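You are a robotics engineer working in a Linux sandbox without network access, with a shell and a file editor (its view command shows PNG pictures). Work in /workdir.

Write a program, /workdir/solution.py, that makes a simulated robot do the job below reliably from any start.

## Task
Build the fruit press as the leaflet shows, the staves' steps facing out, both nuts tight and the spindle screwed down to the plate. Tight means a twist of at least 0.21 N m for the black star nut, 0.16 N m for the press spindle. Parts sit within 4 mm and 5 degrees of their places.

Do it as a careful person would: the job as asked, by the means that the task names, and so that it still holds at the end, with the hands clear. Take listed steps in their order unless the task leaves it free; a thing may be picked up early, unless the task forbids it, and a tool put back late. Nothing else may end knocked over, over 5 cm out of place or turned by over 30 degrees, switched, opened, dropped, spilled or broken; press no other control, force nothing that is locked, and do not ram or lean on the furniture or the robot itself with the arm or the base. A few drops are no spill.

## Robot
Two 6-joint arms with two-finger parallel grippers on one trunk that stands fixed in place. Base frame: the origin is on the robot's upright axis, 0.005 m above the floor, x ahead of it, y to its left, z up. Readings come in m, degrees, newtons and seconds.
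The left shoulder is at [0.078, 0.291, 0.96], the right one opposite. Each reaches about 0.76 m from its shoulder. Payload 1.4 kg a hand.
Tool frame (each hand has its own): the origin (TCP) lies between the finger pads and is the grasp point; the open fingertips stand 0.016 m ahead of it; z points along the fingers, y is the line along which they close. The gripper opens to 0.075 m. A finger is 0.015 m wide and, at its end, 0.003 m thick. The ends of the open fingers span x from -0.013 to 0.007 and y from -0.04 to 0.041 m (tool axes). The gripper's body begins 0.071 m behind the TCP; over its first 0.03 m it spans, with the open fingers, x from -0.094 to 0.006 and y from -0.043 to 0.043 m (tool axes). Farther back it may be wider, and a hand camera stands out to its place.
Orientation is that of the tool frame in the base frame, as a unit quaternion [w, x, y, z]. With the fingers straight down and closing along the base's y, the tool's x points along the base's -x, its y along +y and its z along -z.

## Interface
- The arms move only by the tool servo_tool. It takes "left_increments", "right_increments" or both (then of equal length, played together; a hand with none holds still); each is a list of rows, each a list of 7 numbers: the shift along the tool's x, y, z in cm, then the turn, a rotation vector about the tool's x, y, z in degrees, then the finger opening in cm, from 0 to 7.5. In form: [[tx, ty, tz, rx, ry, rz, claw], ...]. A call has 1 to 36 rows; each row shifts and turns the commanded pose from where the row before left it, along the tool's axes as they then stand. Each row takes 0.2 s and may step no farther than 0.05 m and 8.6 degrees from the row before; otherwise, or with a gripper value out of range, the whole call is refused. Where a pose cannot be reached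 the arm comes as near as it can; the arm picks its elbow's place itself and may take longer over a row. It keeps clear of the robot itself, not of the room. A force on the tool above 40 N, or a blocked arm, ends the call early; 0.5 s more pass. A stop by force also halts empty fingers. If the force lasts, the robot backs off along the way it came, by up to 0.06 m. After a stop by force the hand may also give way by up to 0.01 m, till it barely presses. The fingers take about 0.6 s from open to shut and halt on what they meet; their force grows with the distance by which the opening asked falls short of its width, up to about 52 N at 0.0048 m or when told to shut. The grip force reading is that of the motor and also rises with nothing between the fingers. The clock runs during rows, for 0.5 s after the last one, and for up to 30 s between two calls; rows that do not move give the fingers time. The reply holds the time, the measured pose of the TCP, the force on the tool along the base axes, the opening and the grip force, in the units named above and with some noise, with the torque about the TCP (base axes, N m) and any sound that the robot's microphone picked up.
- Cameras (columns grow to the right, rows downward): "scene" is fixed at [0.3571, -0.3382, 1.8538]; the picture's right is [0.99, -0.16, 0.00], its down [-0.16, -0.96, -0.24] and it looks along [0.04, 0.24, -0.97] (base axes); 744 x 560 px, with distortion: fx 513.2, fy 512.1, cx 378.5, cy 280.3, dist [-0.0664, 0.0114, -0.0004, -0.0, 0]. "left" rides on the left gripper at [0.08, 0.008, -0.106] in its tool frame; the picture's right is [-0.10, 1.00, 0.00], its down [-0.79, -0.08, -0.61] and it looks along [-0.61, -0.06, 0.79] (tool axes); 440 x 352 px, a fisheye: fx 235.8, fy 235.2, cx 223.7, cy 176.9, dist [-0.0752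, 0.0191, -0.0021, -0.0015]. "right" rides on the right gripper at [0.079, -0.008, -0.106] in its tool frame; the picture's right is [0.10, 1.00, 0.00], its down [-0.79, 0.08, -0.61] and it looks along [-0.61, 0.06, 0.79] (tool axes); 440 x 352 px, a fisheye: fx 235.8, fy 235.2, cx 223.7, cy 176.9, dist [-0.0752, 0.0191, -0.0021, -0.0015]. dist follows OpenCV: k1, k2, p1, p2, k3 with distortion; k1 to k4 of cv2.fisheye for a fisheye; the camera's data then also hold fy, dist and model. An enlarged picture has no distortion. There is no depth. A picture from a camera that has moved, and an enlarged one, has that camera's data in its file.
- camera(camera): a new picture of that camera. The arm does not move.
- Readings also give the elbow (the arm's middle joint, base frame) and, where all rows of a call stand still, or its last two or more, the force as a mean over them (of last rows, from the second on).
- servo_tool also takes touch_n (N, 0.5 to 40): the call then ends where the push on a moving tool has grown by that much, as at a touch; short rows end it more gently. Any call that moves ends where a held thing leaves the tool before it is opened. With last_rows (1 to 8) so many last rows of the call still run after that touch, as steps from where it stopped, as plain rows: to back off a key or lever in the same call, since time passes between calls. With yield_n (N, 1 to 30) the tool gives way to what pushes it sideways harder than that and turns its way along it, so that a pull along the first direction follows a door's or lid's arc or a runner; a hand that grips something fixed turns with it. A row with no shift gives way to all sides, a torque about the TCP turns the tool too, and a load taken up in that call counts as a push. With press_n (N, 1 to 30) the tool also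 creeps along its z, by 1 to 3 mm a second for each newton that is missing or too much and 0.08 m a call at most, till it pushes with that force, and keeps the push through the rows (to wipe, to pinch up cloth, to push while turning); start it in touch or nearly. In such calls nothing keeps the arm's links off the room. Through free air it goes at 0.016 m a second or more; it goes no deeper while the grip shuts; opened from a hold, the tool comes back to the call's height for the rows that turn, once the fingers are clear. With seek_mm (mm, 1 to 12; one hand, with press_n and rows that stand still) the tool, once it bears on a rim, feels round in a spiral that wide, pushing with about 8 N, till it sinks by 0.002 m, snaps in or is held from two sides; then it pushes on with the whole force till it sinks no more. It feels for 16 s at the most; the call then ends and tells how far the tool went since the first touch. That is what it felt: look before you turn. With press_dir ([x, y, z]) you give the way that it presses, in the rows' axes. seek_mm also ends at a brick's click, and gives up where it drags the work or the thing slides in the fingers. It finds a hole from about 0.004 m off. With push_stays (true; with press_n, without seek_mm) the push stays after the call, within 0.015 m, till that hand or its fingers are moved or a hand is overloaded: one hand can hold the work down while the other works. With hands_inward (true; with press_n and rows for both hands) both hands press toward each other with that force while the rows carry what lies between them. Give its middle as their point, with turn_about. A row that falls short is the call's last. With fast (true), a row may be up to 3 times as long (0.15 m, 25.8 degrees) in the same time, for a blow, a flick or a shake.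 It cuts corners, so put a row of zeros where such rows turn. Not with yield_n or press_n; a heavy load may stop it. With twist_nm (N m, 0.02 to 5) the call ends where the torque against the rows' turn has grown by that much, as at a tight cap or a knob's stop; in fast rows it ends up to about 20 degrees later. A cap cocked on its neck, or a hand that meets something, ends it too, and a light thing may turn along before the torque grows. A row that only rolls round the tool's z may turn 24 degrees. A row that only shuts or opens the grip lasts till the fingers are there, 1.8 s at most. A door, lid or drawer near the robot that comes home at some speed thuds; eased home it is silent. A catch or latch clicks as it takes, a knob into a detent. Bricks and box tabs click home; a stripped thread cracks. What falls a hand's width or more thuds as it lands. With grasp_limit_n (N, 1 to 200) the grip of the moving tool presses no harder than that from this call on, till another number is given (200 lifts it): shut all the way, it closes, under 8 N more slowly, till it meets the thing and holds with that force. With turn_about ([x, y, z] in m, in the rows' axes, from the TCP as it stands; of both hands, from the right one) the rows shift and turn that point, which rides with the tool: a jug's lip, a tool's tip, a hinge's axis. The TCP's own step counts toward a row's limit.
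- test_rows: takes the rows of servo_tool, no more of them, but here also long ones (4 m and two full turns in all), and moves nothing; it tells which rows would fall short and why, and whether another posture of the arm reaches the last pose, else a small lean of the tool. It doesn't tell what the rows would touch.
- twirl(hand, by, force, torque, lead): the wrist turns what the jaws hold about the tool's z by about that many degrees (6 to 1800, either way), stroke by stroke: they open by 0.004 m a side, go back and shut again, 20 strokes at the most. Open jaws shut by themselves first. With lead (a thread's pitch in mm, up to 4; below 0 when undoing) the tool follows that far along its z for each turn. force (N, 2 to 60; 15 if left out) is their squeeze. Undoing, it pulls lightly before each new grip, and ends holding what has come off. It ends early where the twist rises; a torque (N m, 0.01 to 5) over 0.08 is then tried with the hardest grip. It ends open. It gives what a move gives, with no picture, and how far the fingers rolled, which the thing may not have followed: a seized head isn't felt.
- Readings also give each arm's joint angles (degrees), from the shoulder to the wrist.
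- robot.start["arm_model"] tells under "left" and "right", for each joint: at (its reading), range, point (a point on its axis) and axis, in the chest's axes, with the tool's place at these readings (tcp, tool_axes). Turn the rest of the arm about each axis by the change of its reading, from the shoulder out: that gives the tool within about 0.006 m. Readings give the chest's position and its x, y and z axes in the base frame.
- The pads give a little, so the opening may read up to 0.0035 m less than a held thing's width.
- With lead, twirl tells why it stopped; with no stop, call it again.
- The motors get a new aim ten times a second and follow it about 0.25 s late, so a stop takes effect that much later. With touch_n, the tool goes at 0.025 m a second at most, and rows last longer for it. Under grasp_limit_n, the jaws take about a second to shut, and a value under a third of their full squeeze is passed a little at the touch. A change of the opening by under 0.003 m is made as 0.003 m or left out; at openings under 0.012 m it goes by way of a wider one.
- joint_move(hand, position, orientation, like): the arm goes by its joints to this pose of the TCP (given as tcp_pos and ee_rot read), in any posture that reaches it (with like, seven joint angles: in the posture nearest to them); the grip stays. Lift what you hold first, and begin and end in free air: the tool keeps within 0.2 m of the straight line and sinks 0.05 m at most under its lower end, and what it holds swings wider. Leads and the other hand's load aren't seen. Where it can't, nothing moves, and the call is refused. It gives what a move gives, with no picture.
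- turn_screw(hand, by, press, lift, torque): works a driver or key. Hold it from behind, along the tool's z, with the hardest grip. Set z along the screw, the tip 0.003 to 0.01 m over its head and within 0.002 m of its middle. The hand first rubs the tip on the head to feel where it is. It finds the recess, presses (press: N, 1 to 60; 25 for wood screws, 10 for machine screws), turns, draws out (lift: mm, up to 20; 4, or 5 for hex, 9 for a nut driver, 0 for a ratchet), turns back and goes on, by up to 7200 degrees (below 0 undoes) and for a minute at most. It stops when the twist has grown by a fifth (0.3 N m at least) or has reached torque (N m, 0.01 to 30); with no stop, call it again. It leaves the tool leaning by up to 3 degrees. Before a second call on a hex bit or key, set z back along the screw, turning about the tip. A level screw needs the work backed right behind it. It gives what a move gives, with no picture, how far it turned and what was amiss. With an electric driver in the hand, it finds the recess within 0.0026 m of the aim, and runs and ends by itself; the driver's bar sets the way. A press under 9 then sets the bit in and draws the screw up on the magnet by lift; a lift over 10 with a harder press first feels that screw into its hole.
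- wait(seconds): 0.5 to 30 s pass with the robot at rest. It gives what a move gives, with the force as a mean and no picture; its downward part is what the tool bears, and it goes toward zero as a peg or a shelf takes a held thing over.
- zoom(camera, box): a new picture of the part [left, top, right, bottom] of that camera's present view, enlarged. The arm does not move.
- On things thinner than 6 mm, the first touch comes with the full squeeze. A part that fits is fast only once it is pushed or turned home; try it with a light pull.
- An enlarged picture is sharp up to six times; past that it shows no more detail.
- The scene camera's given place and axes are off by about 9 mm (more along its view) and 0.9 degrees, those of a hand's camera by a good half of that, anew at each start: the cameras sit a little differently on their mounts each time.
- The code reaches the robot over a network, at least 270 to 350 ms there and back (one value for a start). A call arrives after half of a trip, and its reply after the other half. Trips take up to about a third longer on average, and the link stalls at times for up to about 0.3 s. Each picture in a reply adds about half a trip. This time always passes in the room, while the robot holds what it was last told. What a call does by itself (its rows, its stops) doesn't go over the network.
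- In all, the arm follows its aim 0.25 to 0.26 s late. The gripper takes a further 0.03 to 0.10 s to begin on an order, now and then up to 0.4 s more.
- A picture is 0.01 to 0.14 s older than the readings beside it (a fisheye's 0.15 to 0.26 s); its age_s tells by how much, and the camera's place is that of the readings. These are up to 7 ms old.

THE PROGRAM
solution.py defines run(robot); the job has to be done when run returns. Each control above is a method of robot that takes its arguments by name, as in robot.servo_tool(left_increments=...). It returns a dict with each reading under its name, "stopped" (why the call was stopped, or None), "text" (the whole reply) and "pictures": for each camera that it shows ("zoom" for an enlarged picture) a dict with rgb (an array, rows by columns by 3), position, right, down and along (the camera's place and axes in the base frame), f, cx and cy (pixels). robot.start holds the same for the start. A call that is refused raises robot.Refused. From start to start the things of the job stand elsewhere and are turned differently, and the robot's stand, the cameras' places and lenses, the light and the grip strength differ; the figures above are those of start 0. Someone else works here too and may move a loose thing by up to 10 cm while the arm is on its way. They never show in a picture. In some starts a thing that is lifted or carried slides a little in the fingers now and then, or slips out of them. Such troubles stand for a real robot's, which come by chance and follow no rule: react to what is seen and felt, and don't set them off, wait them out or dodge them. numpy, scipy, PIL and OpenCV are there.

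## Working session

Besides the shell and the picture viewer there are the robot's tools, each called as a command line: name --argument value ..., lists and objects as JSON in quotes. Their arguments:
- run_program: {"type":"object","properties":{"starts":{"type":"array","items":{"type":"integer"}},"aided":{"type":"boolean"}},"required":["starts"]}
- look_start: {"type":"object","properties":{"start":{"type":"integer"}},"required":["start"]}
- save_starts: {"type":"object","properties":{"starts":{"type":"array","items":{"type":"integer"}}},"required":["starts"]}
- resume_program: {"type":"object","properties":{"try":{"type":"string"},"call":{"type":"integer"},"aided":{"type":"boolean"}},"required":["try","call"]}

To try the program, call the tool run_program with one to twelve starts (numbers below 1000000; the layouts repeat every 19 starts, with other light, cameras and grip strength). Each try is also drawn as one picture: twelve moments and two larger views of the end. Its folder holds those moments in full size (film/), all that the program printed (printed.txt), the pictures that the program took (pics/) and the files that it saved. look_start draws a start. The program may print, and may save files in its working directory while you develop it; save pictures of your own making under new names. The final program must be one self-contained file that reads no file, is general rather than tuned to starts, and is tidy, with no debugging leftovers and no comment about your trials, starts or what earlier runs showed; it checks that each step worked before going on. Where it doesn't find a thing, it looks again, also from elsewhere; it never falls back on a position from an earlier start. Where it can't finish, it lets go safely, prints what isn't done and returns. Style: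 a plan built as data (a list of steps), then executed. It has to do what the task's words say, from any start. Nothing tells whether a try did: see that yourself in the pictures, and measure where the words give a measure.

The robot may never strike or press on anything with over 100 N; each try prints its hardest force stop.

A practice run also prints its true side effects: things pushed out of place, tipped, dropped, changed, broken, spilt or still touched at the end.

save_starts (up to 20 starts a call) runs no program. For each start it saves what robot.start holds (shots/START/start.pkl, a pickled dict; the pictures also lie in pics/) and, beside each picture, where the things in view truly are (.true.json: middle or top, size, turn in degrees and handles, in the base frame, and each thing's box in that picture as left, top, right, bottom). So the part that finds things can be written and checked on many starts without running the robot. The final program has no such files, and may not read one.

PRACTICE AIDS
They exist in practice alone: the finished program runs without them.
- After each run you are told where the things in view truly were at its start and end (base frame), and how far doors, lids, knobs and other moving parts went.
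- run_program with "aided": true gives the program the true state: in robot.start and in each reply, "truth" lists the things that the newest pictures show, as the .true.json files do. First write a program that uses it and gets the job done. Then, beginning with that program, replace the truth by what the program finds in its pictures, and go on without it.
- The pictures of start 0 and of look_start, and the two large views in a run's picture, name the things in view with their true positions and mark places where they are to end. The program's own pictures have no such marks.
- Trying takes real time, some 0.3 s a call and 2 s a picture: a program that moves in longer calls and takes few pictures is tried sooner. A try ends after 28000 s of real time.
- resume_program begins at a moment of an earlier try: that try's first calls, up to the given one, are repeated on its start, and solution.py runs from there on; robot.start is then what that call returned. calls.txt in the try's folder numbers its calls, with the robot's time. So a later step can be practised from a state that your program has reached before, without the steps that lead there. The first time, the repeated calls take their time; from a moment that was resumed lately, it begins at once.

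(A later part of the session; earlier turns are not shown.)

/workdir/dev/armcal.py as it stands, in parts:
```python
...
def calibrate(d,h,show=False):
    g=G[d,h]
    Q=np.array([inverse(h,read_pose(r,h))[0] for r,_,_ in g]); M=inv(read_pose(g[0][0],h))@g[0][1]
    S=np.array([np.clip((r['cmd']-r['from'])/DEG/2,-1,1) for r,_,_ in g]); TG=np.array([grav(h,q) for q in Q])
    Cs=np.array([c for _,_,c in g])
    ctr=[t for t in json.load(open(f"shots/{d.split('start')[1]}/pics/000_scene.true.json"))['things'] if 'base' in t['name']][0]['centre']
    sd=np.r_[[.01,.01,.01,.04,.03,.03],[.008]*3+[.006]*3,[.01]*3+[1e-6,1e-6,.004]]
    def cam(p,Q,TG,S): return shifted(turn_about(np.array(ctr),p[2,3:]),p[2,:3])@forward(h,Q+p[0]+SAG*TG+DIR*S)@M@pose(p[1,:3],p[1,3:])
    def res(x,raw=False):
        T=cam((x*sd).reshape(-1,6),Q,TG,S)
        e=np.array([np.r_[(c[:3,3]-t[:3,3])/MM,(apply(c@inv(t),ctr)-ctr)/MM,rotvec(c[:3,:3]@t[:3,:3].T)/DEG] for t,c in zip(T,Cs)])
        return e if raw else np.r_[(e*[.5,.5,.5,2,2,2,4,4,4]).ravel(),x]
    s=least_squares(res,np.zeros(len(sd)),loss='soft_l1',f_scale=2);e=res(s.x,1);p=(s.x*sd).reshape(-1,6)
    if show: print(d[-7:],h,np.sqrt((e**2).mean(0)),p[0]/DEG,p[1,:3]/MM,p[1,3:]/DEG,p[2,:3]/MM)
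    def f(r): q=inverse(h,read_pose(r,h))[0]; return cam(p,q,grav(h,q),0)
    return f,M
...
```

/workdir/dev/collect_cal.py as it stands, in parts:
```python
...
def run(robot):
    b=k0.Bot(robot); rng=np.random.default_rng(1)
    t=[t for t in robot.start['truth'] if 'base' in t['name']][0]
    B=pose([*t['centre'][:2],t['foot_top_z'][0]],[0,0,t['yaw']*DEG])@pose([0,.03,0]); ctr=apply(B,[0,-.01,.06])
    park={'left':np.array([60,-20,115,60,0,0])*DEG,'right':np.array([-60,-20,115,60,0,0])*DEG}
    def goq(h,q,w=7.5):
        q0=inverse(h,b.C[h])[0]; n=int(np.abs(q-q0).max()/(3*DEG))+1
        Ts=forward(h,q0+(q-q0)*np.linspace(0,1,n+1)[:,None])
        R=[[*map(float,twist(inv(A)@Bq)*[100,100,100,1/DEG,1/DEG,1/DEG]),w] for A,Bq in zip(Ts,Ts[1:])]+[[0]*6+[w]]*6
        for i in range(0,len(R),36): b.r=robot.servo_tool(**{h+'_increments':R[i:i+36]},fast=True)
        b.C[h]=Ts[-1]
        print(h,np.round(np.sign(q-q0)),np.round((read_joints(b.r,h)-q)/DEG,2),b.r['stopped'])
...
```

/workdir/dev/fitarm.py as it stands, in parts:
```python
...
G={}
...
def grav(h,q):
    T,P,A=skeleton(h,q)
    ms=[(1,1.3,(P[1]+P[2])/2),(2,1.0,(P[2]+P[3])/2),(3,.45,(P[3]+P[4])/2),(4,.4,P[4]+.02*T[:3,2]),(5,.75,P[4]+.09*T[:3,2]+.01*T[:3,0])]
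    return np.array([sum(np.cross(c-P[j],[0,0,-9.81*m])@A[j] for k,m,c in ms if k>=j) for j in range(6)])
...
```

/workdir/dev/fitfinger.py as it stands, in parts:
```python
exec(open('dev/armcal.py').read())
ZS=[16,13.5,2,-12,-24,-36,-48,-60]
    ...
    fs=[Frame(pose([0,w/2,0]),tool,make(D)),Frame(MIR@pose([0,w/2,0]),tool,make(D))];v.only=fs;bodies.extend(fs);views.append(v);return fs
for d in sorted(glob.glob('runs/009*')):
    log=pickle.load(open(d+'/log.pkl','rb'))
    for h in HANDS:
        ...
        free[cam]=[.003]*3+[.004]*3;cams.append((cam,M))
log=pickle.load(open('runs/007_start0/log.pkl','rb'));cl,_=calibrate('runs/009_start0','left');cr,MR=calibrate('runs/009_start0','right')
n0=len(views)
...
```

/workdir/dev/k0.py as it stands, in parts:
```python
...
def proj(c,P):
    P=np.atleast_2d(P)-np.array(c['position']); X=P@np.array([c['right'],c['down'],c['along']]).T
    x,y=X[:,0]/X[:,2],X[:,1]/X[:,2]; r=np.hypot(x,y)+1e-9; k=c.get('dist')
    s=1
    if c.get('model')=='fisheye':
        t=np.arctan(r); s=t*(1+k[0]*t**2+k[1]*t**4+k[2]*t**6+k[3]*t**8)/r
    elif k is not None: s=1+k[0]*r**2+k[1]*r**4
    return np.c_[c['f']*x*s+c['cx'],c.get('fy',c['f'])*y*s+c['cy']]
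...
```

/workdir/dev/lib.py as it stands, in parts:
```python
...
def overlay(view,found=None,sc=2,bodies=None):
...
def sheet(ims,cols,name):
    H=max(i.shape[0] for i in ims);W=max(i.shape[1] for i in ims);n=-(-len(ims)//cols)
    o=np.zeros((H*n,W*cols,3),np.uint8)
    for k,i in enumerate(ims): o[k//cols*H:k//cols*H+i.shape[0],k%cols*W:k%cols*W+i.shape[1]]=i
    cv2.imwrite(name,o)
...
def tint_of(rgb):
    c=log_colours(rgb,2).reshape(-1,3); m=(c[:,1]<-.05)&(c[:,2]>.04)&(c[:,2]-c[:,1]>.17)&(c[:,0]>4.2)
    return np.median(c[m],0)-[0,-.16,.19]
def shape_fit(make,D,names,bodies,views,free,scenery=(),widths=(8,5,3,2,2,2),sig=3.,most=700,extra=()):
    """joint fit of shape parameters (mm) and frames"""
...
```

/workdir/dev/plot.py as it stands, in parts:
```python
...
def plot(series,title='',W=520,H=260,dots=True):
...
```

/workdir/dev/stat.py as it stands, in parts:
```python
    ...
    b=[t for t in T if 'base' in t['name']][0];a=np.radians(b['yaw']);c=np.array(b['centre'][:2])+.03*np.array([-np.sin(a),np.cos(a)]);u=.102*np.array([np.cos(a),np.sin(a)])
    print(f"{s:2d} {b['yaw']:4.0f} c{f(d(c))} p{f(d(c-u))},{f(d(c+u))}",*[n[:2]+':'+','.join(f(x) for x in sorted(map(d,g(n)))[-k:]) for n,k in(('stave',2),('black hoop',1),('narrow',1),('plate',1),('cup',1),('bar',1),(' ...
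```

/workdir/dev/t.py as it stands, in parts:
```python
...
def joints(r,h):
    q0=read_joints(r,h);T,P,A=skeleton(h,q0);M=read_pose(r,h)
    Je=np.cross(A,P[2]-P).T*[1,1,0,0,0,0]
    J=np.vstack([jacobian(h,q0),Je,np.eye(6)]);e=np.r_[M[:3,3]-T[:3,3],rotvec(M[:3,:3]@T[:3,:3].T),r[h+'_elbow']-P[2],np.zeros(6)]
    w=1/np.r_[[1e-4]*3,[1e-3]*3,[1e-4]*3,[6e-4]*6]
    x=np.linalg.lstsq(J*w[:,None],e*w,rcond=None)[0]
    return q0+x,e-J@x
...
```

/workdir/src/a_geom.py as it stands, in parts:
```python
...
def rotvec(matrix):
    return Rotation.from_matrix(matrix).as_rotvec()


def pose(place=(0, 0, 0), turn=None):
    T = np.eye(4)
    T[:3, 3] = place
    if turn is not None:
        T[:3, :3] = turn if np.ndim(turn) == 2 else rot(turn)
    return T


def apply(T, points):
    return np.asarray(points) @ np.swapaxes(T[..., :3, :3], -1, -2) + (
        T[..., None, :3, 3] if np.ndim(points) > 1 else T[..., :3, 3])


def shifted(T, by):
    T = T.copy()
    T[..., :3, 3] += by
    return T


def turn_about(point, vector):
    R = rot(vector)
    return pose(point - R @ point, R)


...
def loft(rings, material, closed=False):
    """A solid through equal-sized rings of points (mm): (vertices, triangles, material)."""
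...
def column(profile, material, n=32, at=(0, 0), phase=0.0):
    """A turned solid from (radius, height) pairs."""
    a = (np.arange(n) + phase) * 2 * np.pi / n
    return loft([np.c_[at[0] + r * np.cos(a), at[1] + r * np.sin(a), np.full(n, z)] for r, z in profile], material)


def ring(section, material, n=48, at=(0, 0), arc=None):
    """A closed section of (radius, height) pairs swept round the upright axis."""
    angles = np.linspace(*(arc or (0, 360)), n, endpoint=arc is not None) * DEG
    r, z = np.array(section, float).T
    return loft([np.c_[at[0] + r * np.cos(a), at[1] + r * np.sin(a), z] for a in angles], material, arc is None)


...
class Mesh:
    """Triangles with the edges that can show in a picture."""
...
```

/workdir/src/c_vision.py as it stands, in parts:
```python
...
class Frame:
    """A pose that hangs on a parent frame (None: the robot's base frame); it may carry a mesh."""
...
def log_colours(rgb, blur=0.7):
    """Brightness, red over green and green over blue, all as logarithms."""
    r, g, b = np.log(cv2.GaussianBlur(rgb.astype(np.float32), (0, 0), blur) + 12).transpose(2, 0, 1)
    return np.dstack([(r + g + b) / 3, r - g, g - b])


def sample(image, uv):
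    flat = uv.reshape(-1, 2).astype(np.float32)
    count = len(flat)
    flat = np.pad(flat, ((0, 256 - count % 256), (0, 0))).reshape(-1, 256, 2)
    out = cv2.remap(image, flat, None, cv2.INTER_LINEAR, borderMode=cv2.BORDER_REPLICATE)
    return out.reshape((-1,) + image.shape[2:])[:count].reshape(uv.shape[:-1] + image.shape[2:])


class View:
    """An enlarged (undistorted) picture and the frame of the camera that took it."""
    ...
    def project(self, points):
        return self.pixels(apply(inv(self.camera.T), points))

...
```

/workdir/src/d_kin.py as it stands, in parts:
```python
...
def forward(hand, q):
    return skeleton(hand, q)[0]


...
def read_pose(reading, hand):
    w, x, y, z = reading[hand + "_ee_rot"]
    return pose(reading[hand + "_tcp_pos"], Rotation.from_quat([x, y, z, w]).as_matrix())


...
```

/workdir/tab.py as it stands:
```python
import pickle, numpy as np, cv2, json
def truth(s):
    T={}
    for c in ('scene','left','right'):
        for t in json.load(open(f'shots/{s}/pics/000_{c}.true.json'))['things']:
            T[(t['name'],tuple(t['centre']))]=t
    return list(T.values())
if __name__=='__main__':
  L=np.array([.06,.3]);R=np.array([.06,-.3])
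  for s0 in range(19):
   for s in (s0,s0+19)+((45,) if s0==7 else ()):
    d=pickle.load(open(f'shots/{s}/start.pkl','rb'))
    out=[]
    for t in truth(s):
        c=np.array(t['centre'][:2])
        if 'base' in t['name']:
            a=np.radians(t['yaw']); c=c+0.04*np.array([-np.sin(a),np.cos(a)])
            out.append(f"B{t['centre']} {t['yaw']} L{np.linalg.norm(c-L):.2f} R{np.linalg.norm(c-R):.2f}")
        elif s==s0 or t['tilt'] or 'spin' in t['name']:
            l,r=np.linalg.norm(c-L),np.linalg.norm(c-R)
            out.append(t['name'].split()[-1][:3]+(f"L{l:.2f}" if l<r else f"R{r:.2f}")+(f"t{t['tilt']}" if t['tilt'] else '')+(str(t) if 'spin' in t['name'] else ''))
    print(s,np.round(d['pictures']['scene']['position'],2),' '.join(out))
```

View /workdir/v/a.png

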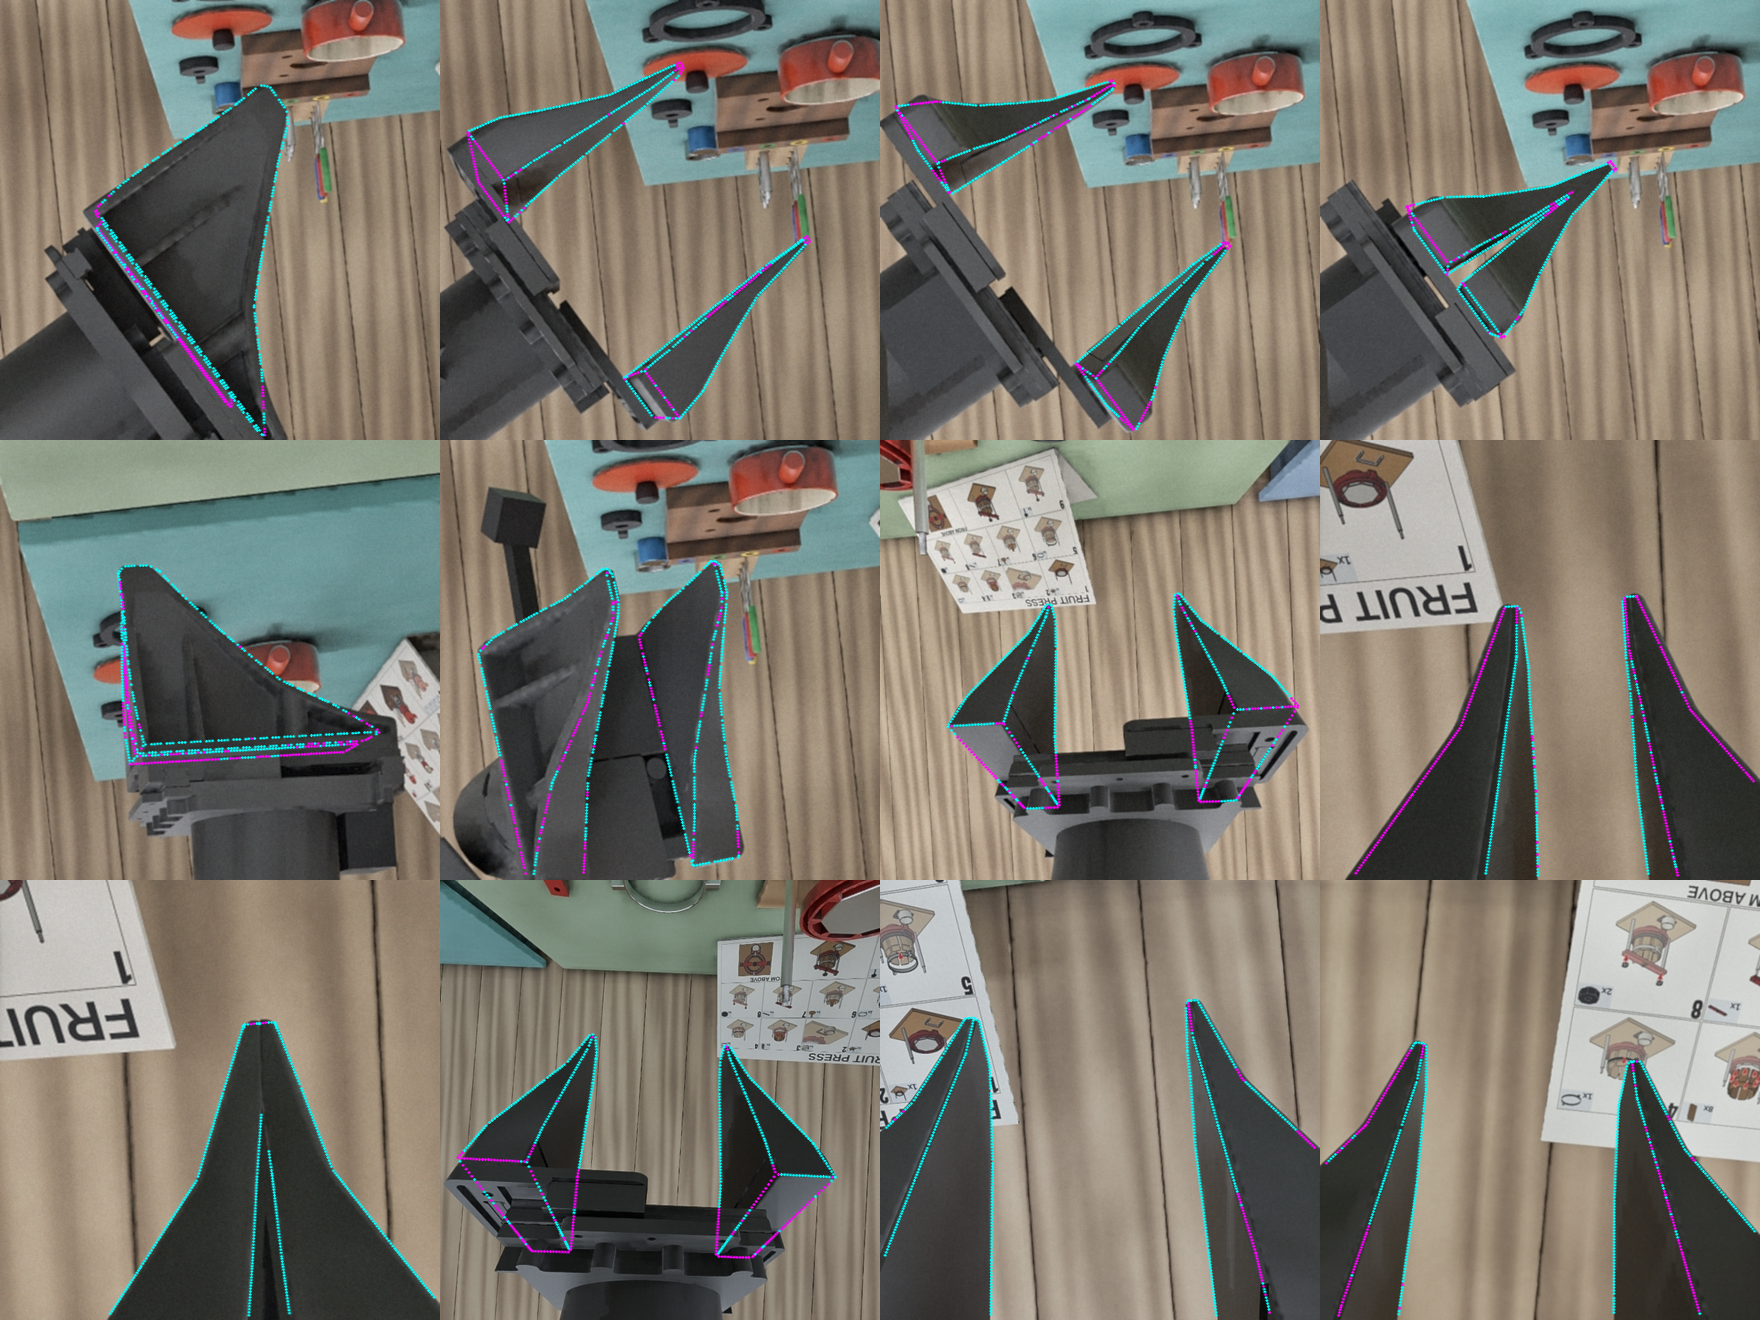

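```bash
cd /workdir && cat > dev/t4.py <<'E'
exec(open('dev/t.py').read().split("for L,h in")[0])
exec(open('dev/fitarm.py').read().split("for (d,h),g in G.items():")[0])
K=np.array([80,80,80,10,10,10.])
ims=[]
for j in (0,3,4,5):
  for L,h in ((log,'left'),(log,'right'),(log3,'left')):
    L=L[:100];c=np.array([l[1][h] for l in L]);q=np.array([joints(l[2],h)[0] for l in L]);tau=K*(c-q)-[grav(h,a) for a in q]
    n=14 if j==0 else 24
    ims.append(plot([(tau[i:i+n,j],(q[i:i+n,j]-q[i,j])/DEG) for i in (30,66)],f'{h} j{j} reading vs torque',W=500,H=210))
sheet(ims,3,'v/a.png')
keys=list(G);data=[]
for (d,h),g in G.items():
    Q=np.array([joints(r,h)[0] for r,_,_ in g]);M=inv(read_pose(g[0][0],h))@g[0][1]
    tau=K*(np.array([r['cmd'] for r,_,_ in g])-Q)-[grav(h,q) for q in Q]
    ctr=np.array([t for t in json.load(open(f"shots/{d.split('start')[1]}/pics/000_scene.true.json"))['things'] if 'base' in t['name']][0]['centre'])
    data.append((h,Q,M,tau,np.array([c for _,_,c in g]),ctr))
sd=np.r_[np.tile(np.r_[[.007,.007,.007,.04,.03,.03],[.006]*3+[.006]*3,[.01]*3+[.003,.003,.004]],8),[.005]*6,[.002]*3+[.01]*3,[.02]*3,[.01]*3]
def res(x,raw=0):
    P=(x*sd).reshape(-1,6);out=[]
    for k,(h,Q,M,tau,Cs,ctr) in enumerate(data):
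        p=P[3*k:3*k+3]
        T=shifted(turn_about(ctr,p[2,3:]+P[-1,:3]),p[2,:3]+P[-1,3:])@forward(h,Q+p[0]-P[-3]*np.tanh(tau/[.3,.3,.3,.04,.04,.04])-P[-2]*tau)@M@pose(p[1,:3],p[1,3:])
        E=Cs@inv(T);out.append(np.c_[(Cs-T)[:,:3,3]/MM,(apply(E,ctr)-ctr)/MM,rotvec(E[:,:3,:3])/DEG])
    e=np.vstack(out)
    return e if raw else np.r_[(e*[.5,.5,.5,2,2,2,4,4,4]).ravel(),x]
s=least_squares(res,np.zeros(len(sd)),loss='soft_l1',f_scale=2);P=(s.x*sd).reshape(-1,6)
print(res(s.x,1).std(0),'\nbacklash',P[-3]/DEG,'compl',P[-2]/DEG,'common',P[-1,:3]/DEG,P[-1,3:]/MM);print(np.c_[P[0:24:3]/DEG,P[2:24:3,:3]/MM,P[2:24:3,3:]/DEG])
E
python dev/t4.py
```

```text
[0.61 0.57 1.19 0.37 0.39 0.43 0.11 0.13 0.08] 
backlash [0.2  0.08 0.03 0.05 0.07 0.04] compl [-0.    0.04  0.03  0.26  0.46  0.22] common [ 0.14 -0.77  0.1 ] [1.79 1.54 3.41]
[[-0.2   0.    0.28 -3.15  0.25 -2.76 -9.73  3.63  3.25  0.24 -0.15 -0.05]
 [-0.46 -0.14  0.12 -1.14 -0.85  2.27 -5.09 -2.16  0.6  -0.18  0.01 -0.14]
 [ 0.35  0.01  0.16  0.15  1.52  0.55  2.13  1.23  2.78  0.13 -0.05  0.1 ]
 [ 0.06  0.08 -0.15  1.02  0.06 -1.27  4.1  -0.71  0.55 -0.13  0.06  0.03]
 [-0.5   0.21  0.14 -2.49 -0.53  2.16 -7.38  0.21  5.14  0.17 -0.4  -0.12]
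 [-0.27 -0.2  -0.39  0.92  1.09 -0.96 -0.85  4.71 -2.87 -0.12  0.15 -0.11]
 [ 1.05  0.03 -0.12  1.35  2.68 -1.18  3.06 -0.14 -2.85  0.24  0.18  0.22]
 [ 0.17  0.17 -0.01  4.62 -0.35  1.42 19.84 -5.23 -3.1  -0.41  0.07  0.09]]
```

View /workdir/v/a.png

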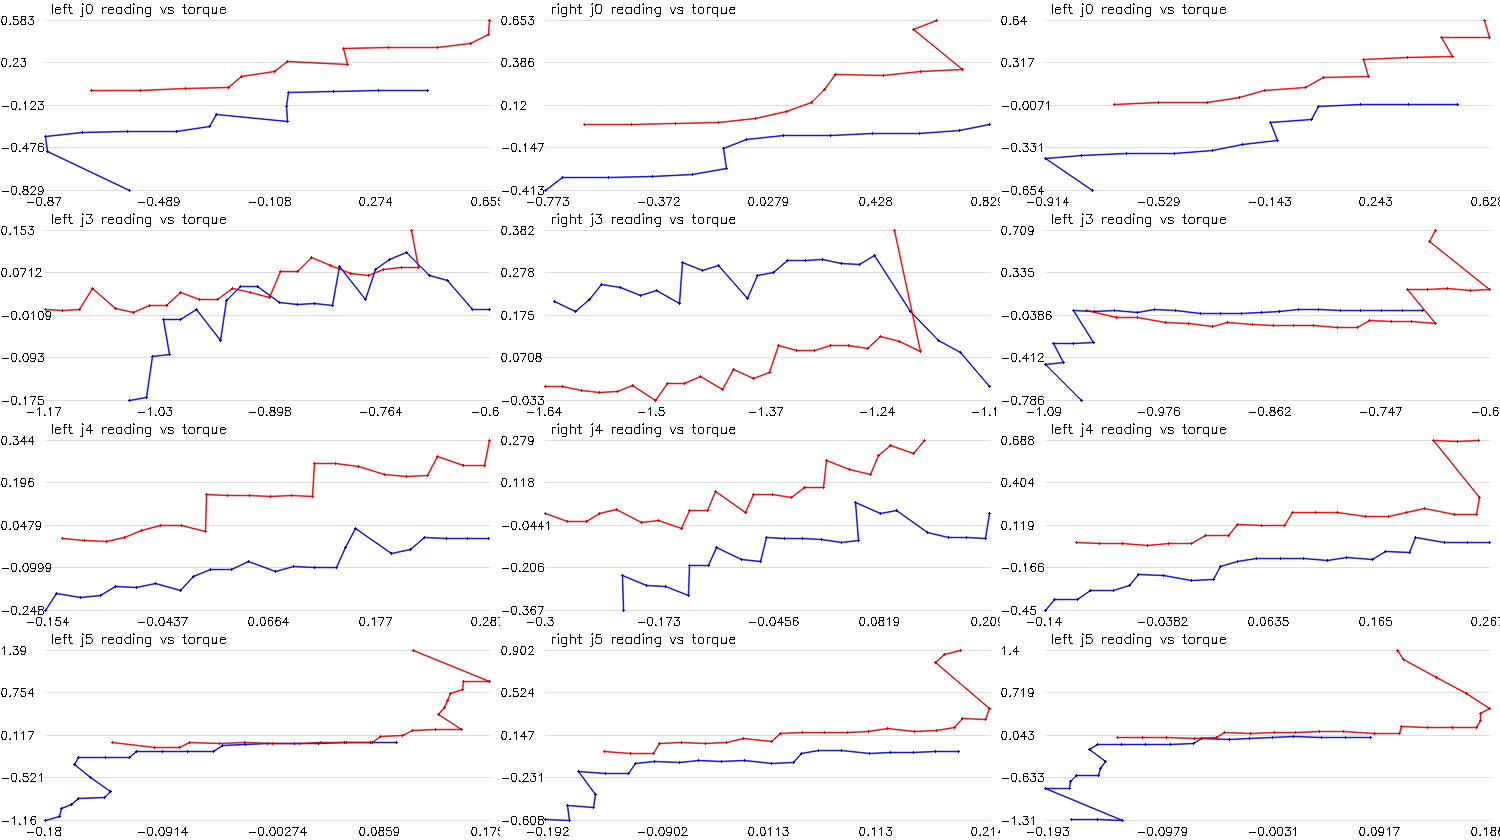

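```bash
cd /workdir && sed -i 's/\[.01\]\*3+\[1e-6,1e-6,.004\]\]/[.01]*3+[.01,.02,.004]]/' dev/armcal.py && cat > dev/shapes.py <<'E'
exec(open('dev/armcal.py').read())
from types import SimpleNamespace as NS
def table_at(z): return Frame(pose([0,0,z]),None,Mesh([box(200,1000,-800,700,-30,0,TABLE)]))
def tube(r0,r1,z0,z1,m,n=48,at=(0,0)): return ring([(r0,z0),(r1,z0),(r1,z1),(r0,z1)],m,n,at)
def cup(d): d=NS(**d);return Mesh([tube(d.r,d.R,0,34,WHITE),column([(d.r,0),(d.r,d.f)],WHITE,48)])
def plate(d): d=NS(**d);return Mesh([column([(d.R0,0),(d.R,d.c),(d.R,d.h)],WOOD,48),column([(d.r,d.h),(d.r,d.H)],WOOD)])
def hoop(m):
    def f(d): d=NS(**d);return Mesh([tube(d.r,d.R,0,d.h,m,64)]+[box(s*(d.R-.3),s*d.L,-d.w,d.w,d.z0,d.z1,m) for s in(-1,1)])
    return f
def bar(d): d=NS(**d);return Mesh([box(-d.L,d.L,-d.w,d.w,0,d.h,RED),tube(d.r,d.R,d.h,d.H,BRASS,24)]+[column([(d.hr,d.h-1),(d.hr,d.h+.1)],UNKNOWN,20,(s*102,0)) for s in(-1,1)])
c8=1/np.cos(np.pi/8)
def nut(d): d=NS(**d);return Mesh([column([(d.r,0),(d.r,d.h)],BLACK,24),column([(d.a*c8,d.h),(d.a*c8,d.H)],BLACK,8,phase=.5)])
def stave(d):
    d=NS(**d)
    def sec(z,w,wi,yi,R): x=np.linspace(w,-w,7);return np.c_[np.r_[-wi,wi,x],np.r_[yi,yi,np.sqrt((58+R)**2-x*x)-58],np.full(9,z)]
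    return Mesh([loft([sec(0,d.w,d.wi,d.yi,d.yo),sec(d.z1,d.w,d.wi,d.yi,d.yo),sec(d.z2,d.w2,d.wi,d.yi,d.y2),sec(d.z3,d.w2,d.wi,d.yi,d.y2),sec(d.H,d.w3,d.w3,d.yi3,d.y3)],WOOD)])
P={'cup':(cup,dict(r=25.5,R=28,f=2),'cup'),'plate':(plate,dict(R0=48,c=2,R=49.5,h=14,r=13,H=96),'plate'),
'black hoop':(hoop(BLACK),dict(r=66.5,R=69.5,h=16,L=91,w=5,z0=0,z1=16),'hoop'),'steel hoop':(hoop(STEEL),dict(r=62,R=65,h=16,L=86.5,w=5,z0=0,z1=16),'hoop'),
'bar':(bar,dict(L=118,w=15,h=18,r=6.5,R=11,H=22,hr=5.2),'bar'),'nut':(nut,dict(r=10,h=4,a=15,H=16),'nut'),
'stave':(stave,dict(w=18,wi=18,yi=-6.5,yo=6.5,z1=73,z2=75,y2=2.5,w2=18,z3=92.5,H=95,w3=16,yi3=-4.5,y3=.5),'stave')}
import tab
def collect(name,tag):
    items=[]
    for run in ['runs/007_start0']+sorted(glob.glob('runs/009*')):
        log=pickle.load(open(run+'/log.pkl','rb'));s=int(run.split('start')[1]);T=[t for t in tab.truth(s) if name in t['name']]
        cams={h:calibrate(f'runs/009_start{s}',h)[0] for h in HANDS} if '007' in run else {}
        sc=[c for d,h,r,_,c in cal if d==f'runs/009_start{s}' and h=='scene'][0]
        for l in log['log']:
            if tag in l['tag'] and (l['cam']!='scene' or name.replace(' ','_') in l['tag']):
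                v=View(l['pic'],Frame(sc.copy() if l['cam']=='scene' else cams[l['cam']](l['r'])),tint_of(log['start']['pictures'][l['cam']]['rgb']));v.l=l;v.s=s
                if not T: items.append((v,None));continue
                dist=[norm(v.project(t['centre'])-v.size/2) for t in T]
                if min(dist)<130: items.append((v,T[np.argmin(dist)]))
    return items
if __name__=='__main__':
  ims=[]
  for name in sys.argv[1:]:
    make,D,tag=P[name];views=[];free={};bodies={}
    for v,t in collect(name,tag):
        B=pose([*t['centre'][:2],t['foot_top_z'][0]],[0,0,t['yaw']*DEG]);tb=table_at(B[2,3]);C=v.camera.local.copy();best=(0,)
        for flip in ((0,np.pi) if name=='stave' else (0,)):
            b=Frame(B@pose(turn=[0,0,flip]),None,make(D));v.camera.local=C.copy()
            q=fit([v],[b],{v.camera:[.003]*3+[.004]*3},[tb],reach=.006).quality[b]
            if q>best[0]:best=(q,b,v.camera.local.copy(),flip)
        q,b,v.camera.local,flip=best;b=bodies.setdefault((tuple(t['centre']),flip),b);v.only=[b,tb];v.C=C;v.b=b;v.flip=flip
        if q>.25: views.append(v);free[v.camera]=[.002]*3+[.003]*3;free[b]=[.001,.001,.001,1e-5,1e-5,.01]
    print(name,[int(v.flip>0) for v in views if name=='stave']);F=shape_fit(make,D,list(D),[b for b in bodies.values() if b in free],views,free,widths=(8,5,3,2,2),most=400)
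    for v in views:
        if v.l['cam']!='scene':p=v.b.T[:3,3];print('   ',v.l['cam'],p,(apply(v.C@inv(v.camera.T),p)-p)/MM)
    ims+=[overlay(v,F,1)[:440,:440] for v in views if v.l['cam']!='scene'][:8 if name=='stave' else 2]
  sheet(ims,4,'v/a.png')
E
PYTHONPATH=. python dev/shapes.py cup plate 'black hoop' 'steel hoop' bar nut stave
```

```text
Traceback (most recent call last):
  File "/workdir/dev/shapes.py", line 1, in <module>
    exec(open('dev/armcal.py').read())
    ~~~~^^^^^^^^^^^^^^^^^^^^^^^^^^^^^^
  File "<string>", line 1, in <module>
  File "<string>", line 1, in <module>
  File "<string>", line 4, in <module>
  File "/workdir/src/a_geom.py", line 4, in <module>
    import cv2
ModuleNotFoundError: No module named 'cv2'
```

View /workdir/v/a.png

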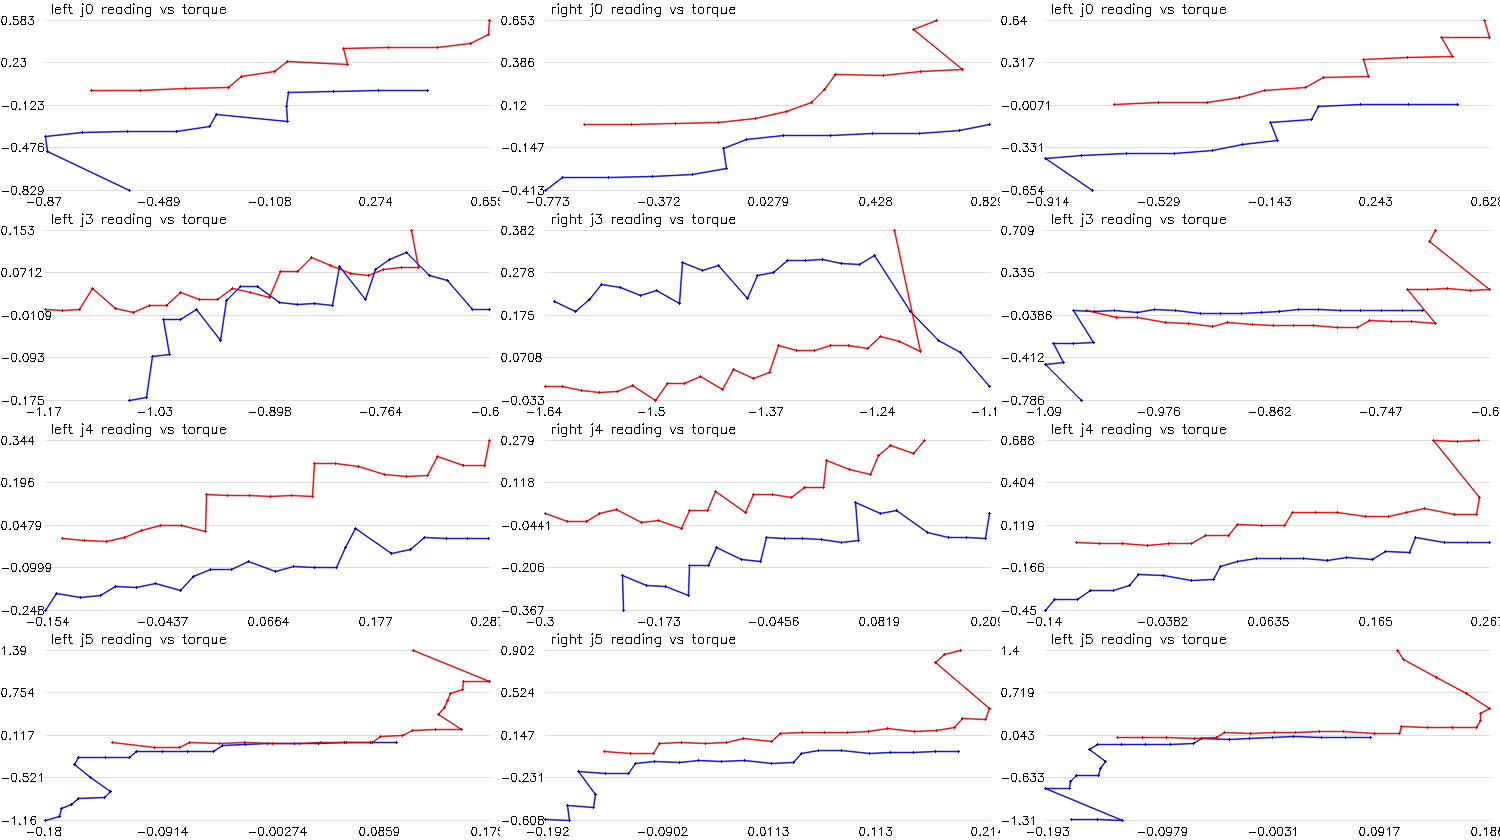

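```bash
cd /workdir && sed -i '1s/$/;sys.path.append("\/workdir")/' dev/lib.py && python dev/shapes.py cup plate 'black hoop' 'steel hoop' bar nut stave
```

```text
cup []
r=25.42(0.04) R=28.01(0.04) f=-0.22(1.07)
q [0.78 0.71 0.76 0.78 0.8  0.75]
    right [ 0.41 -0.29  0.74] [-0.27 -1.79 -1.72]
    right [ 0.41 -0.29  0.74] [ 0.95  1.1  -1.97]
    right [ 0.41 -0.29  0.74] [-0.79 -1.97 -1.8 ]
plate []
R0=47.46(1.37) c=1.66(0.95) R=49.56(0.06) h=13.34(0.95) r=12.95(0.04) H=95.52(0.90)
q [0.8  0.6  0.76 0.82 0.82 0.36 0.85]
    right [ 0.51 -0.29  0.74] [ 0.1  -2.67 -0.17]
    right [ 0.51 -0.29  0.74] [ 2.12  0.82 -0.4 ]
    right [ 0.51 -0.29  0.74] [-0.22 -1.51 -0.84]
black hoop []
r=66.45(0.08) R=69.59(0.08) h=15.28(1.02) L=90.84(0.15) w=4.77(0.10) z0=0.62(1.06) z1=15.11(1.02)
q [0.57 0.57 0.52 0.81 0.82 0.85 0.83]
    left [0.59 0.22 0.74] [ 2.03 -0.06 -0.59]
    left [0.59 0.22 0.74] [ 2.26  0.87 -0.6 ]
    left [0.59 0.22 0.74] [ 2.36  0.74 -0.86]
steel hoop []
r=62.43(0.07) R=64.85(0.07) h=16.42(0.54) L=86.06(0.14) w=4.16(0.09) z0=0.57(2.15) z1=16.64(0.55)
q [0.7  0.61 0.77 0.82 0.85 0.83 0.71 0.85]
    right [ 0.66 -0.31  0.73] [ 0.5  -3.97 -1.39]
    right [ 0.66 -0.31  0.73] [-0.04  0.47 -1.08]
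    right [ 0.66 -0.31  0.73] [-0.97 -1.66 -1.91]
    right [ 0.66 -0.31  0.73] [-1.    1.28 -2.57]
bar []
L=117.56(0.17) w=15.07(0.05) h=16.74(1.15) r=7.62(0.22) R=13.04(0.10) H=22.74(1.14) hr=4.29(0.07)
q [0.63 0.29 0.73 0.74 0.73 0.75 0.79]
    right [ 0.59 -0.48  0.73] [-1.06 -3.13 -1.4 ]
    right [ 0.59 -0.48  0.73] [ 0.57  1.88 -1.21]
    right [ 0.59 -0.48  0.73] [ 0.87 -1.68 -3.11]
    right [ 0.59 -0.48  0.73] [ 0.12  1.23 -3.25]
nut []
r=9.79(0.57) h=4.71(0.64) a=14.67(0.05) H=16.11(0.63)
q [0.48 0.39]
    right [ 0.38 -0.16  0.74] [ 4.01  2.42 -1.95]
stave [0, 0, 0, 0, 0, 0, 0, 1, 0, 0, 0, 0, 0, 0, 0, 0, 0, 0, 0, 0, 0, 0, 0, 0, 0, 0, 0, 0, 1, 0, 0, 0, 0, 0, 0, 0, 0, 0, 0]
w=17.98(0.03) wi=18.00(0.02) yi=-6.49(0.47) yo=6.51(0.46) z1=72.28(0.61) z2=72.46(0.64) y2=2.05(0.45) w2=18.03(0.04) z3=91.25(0.60) H=94.49(0.59) w3=16.57(0.06) yi3=-4.90(0.47) y3=0.54(0.46)
q [0.82 0.67 0.81 0.81 0.81 0.74 0.76 0.77 0.83 0.73 0.76 0.63 0.83 0.76 0.74 0.82 0.75 0.7  0.72 0.65 0.74 0.68 0.74 0.53 0.82 0.55 0.82 0.55 0.56 0.76 0.51 0.78 0.74 0.76 0.75 0.7  0.79 0.78 0.75]
    left [0.53 0.35 0.74] [ 2.41 -0.02  0.4 ]
    left [0.49 0.2  0.74] [1.42 0.65 0.71]
    left [0.4  0.36 0.73] [ 3.02  1.27 -0.2 ]
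    left [0.53 0.35 0.74] [2.87 0.89 0.52]
    left [0.49 0.2  0.74] [1.87 1.33 0.51]
    left [0.4  0.36 0.73] [2.91 2.06 0.71]
    left [0.53 0.35 0.74] [ 3.47  0.85 -0.12]
    left [0.53 0.35 0.73] [ 2.34 -0.71 -0.99]
```

View /workdir/v/a.png

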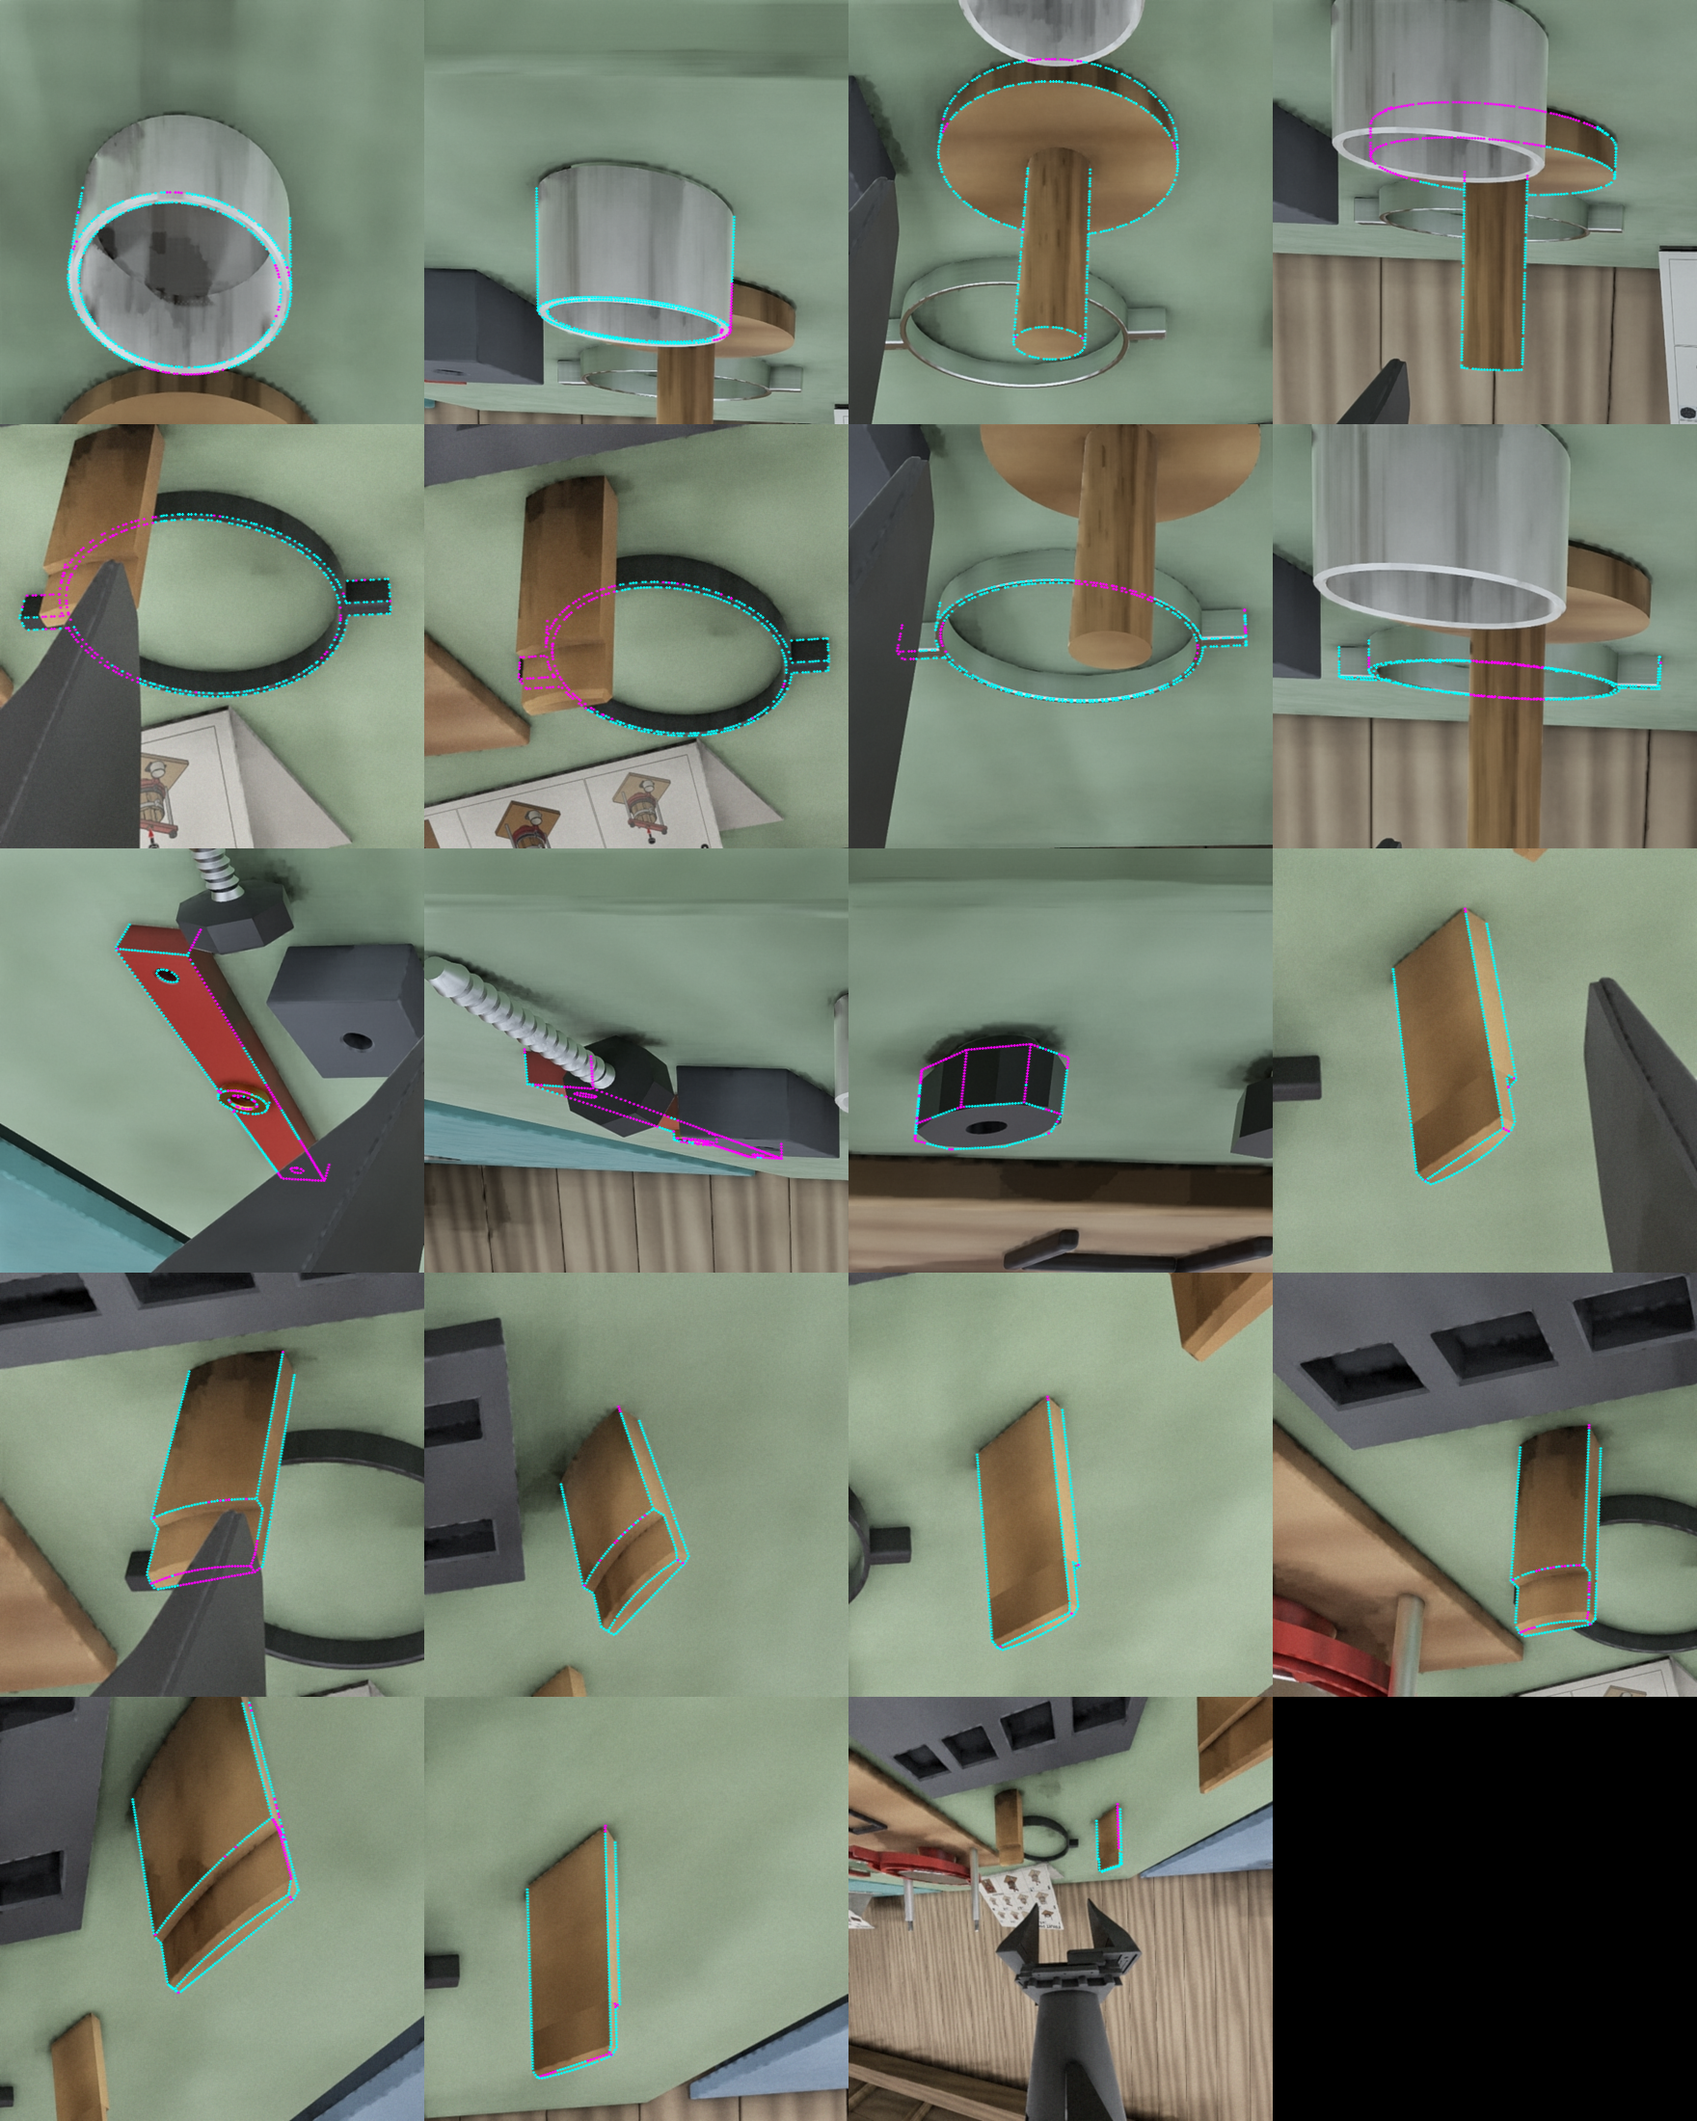

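```bash
cd /workdir && cat > dev/t5.py <<'E'
exec(open('dev/lib.py').read()); import tab,k0
np.set_printoptions(precision=2,suppress=True,linewidth=200)
def tint2(rgb,uv):
    c=sample(log_colours(rgb,1.5),uv); c=c[(c[:,2]-c[:,1]>.17)&(c[:,1]<.05)&(c[:,2]>.0)&(c[:,0]>4)]
    if len(c)<10: return np.zeros(3)
    n=(np.abs(c[:,None]-c[::3])/[.3,.03,.04]).max(2)<1
    return np.median(c[n[:,n.sum(0).argmax()]],0)
out={};ims=[]
for s in range(76):
    st=pickle.load(open(f'shots/{s}/start.pkl','rb'));T=tab.truth(s);rng=np.random.default_rng(0)
    P=np.vstack([np.c_[np.array(t['centre'][:2])+rng.normal(0,.06,(60,2)),np.full(60,.735)] for t in T if 'base' not in t['name']])
    for c,p in st['pictures'].items():
        uv=k0.proj(p,P);H,W=p['rgb'].shape[:2];uv=uv[(uv>0).all(1)&(uv<[W,H]).all(1)]
        out[s,c]=np.r_[np.median(sample(log_colours(p['rgb'],1.5),uv),0),tint2(p['rgb'],uv)]
for c in ('scene','left','right'):
    A=np.array([v for k,v in out.items() if k[1]==c]);print(c,'\n',np.percentile(np.c_[A,A[:,5]-A[:,4]],[0,5,50,95,100],axis=0))
ks=list(out);A=np.array(list(out.values()))
sel=[ks[i] for j in (3,4,5) for i in (A[:,j].argmin(),A[:,j].argmax())]+[ks[i] for i in ((A[:,5]-A[:,4]).argmin(),(A[:,5]-A[:,4]).argmax())]
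print(sel)
sheet([cv2.resize(pickle.load(open(f'shots/{s}/start.pkl','rb'))['pictures'][c]['rgb'][:,:,::-1],(400,310)) for s,c in sel],4,'v/a.png')
E
python dev/t5.py
```

```text
scene 
 [[ 4.65 -0.21  0.05  4.76 -0.21  0.05  0.18]
 [ 4.73 -0.15  0.06  4.86 -0.16  0.06  0.19]
 [ 4.91 -0.08  0.12  4.99 -0.11  0.13  0.24]
 [ 5.06 -0.01  0.17  5.1  -0.07  0.18  0.29]
 [ 5.1  -0.01  0.2   5.12 -0.05  0.21  0.31]]
left 
 [[ 4.52 -0.18 -0.    4.68 -0.25  0.01  0.19]
 [ 4.62 -0.1   0.06  4.82 -0.16  0.07  0.19]
 [ 4.79 -0.05  0.12  4.99 -0.12  0.13  0.24]
 [ 5.02  0.01  0.18  5.14 -0.05  0.19  0.28]
 [ 5.24  0.05  0.21  5.29 -0.03  0.21  0.28]]
right 
 [[ 4.46 -0.15 -0.03  4.64 -0.23  0.01  0.19]
 [ 4.56 -0.1   0.05  4.78 -0.15  0.07  0.2 ]
 [ 4.77 -0.03  0.1   4.99 -0.11  0.12  0.23]
 [ 4.96  0.02  0.18  5.12 -0.05  0.19  0.28]
 [ 5.04  0.06  0.2   5.22 -0.02  0.2   0.3 ]]
[(10, 'right'), (25, 'left'), (29, 'left'), (49, 'right'), (5, 'right'), (58, 'left'), (13, 'scene'), (33, 'scene')]
```

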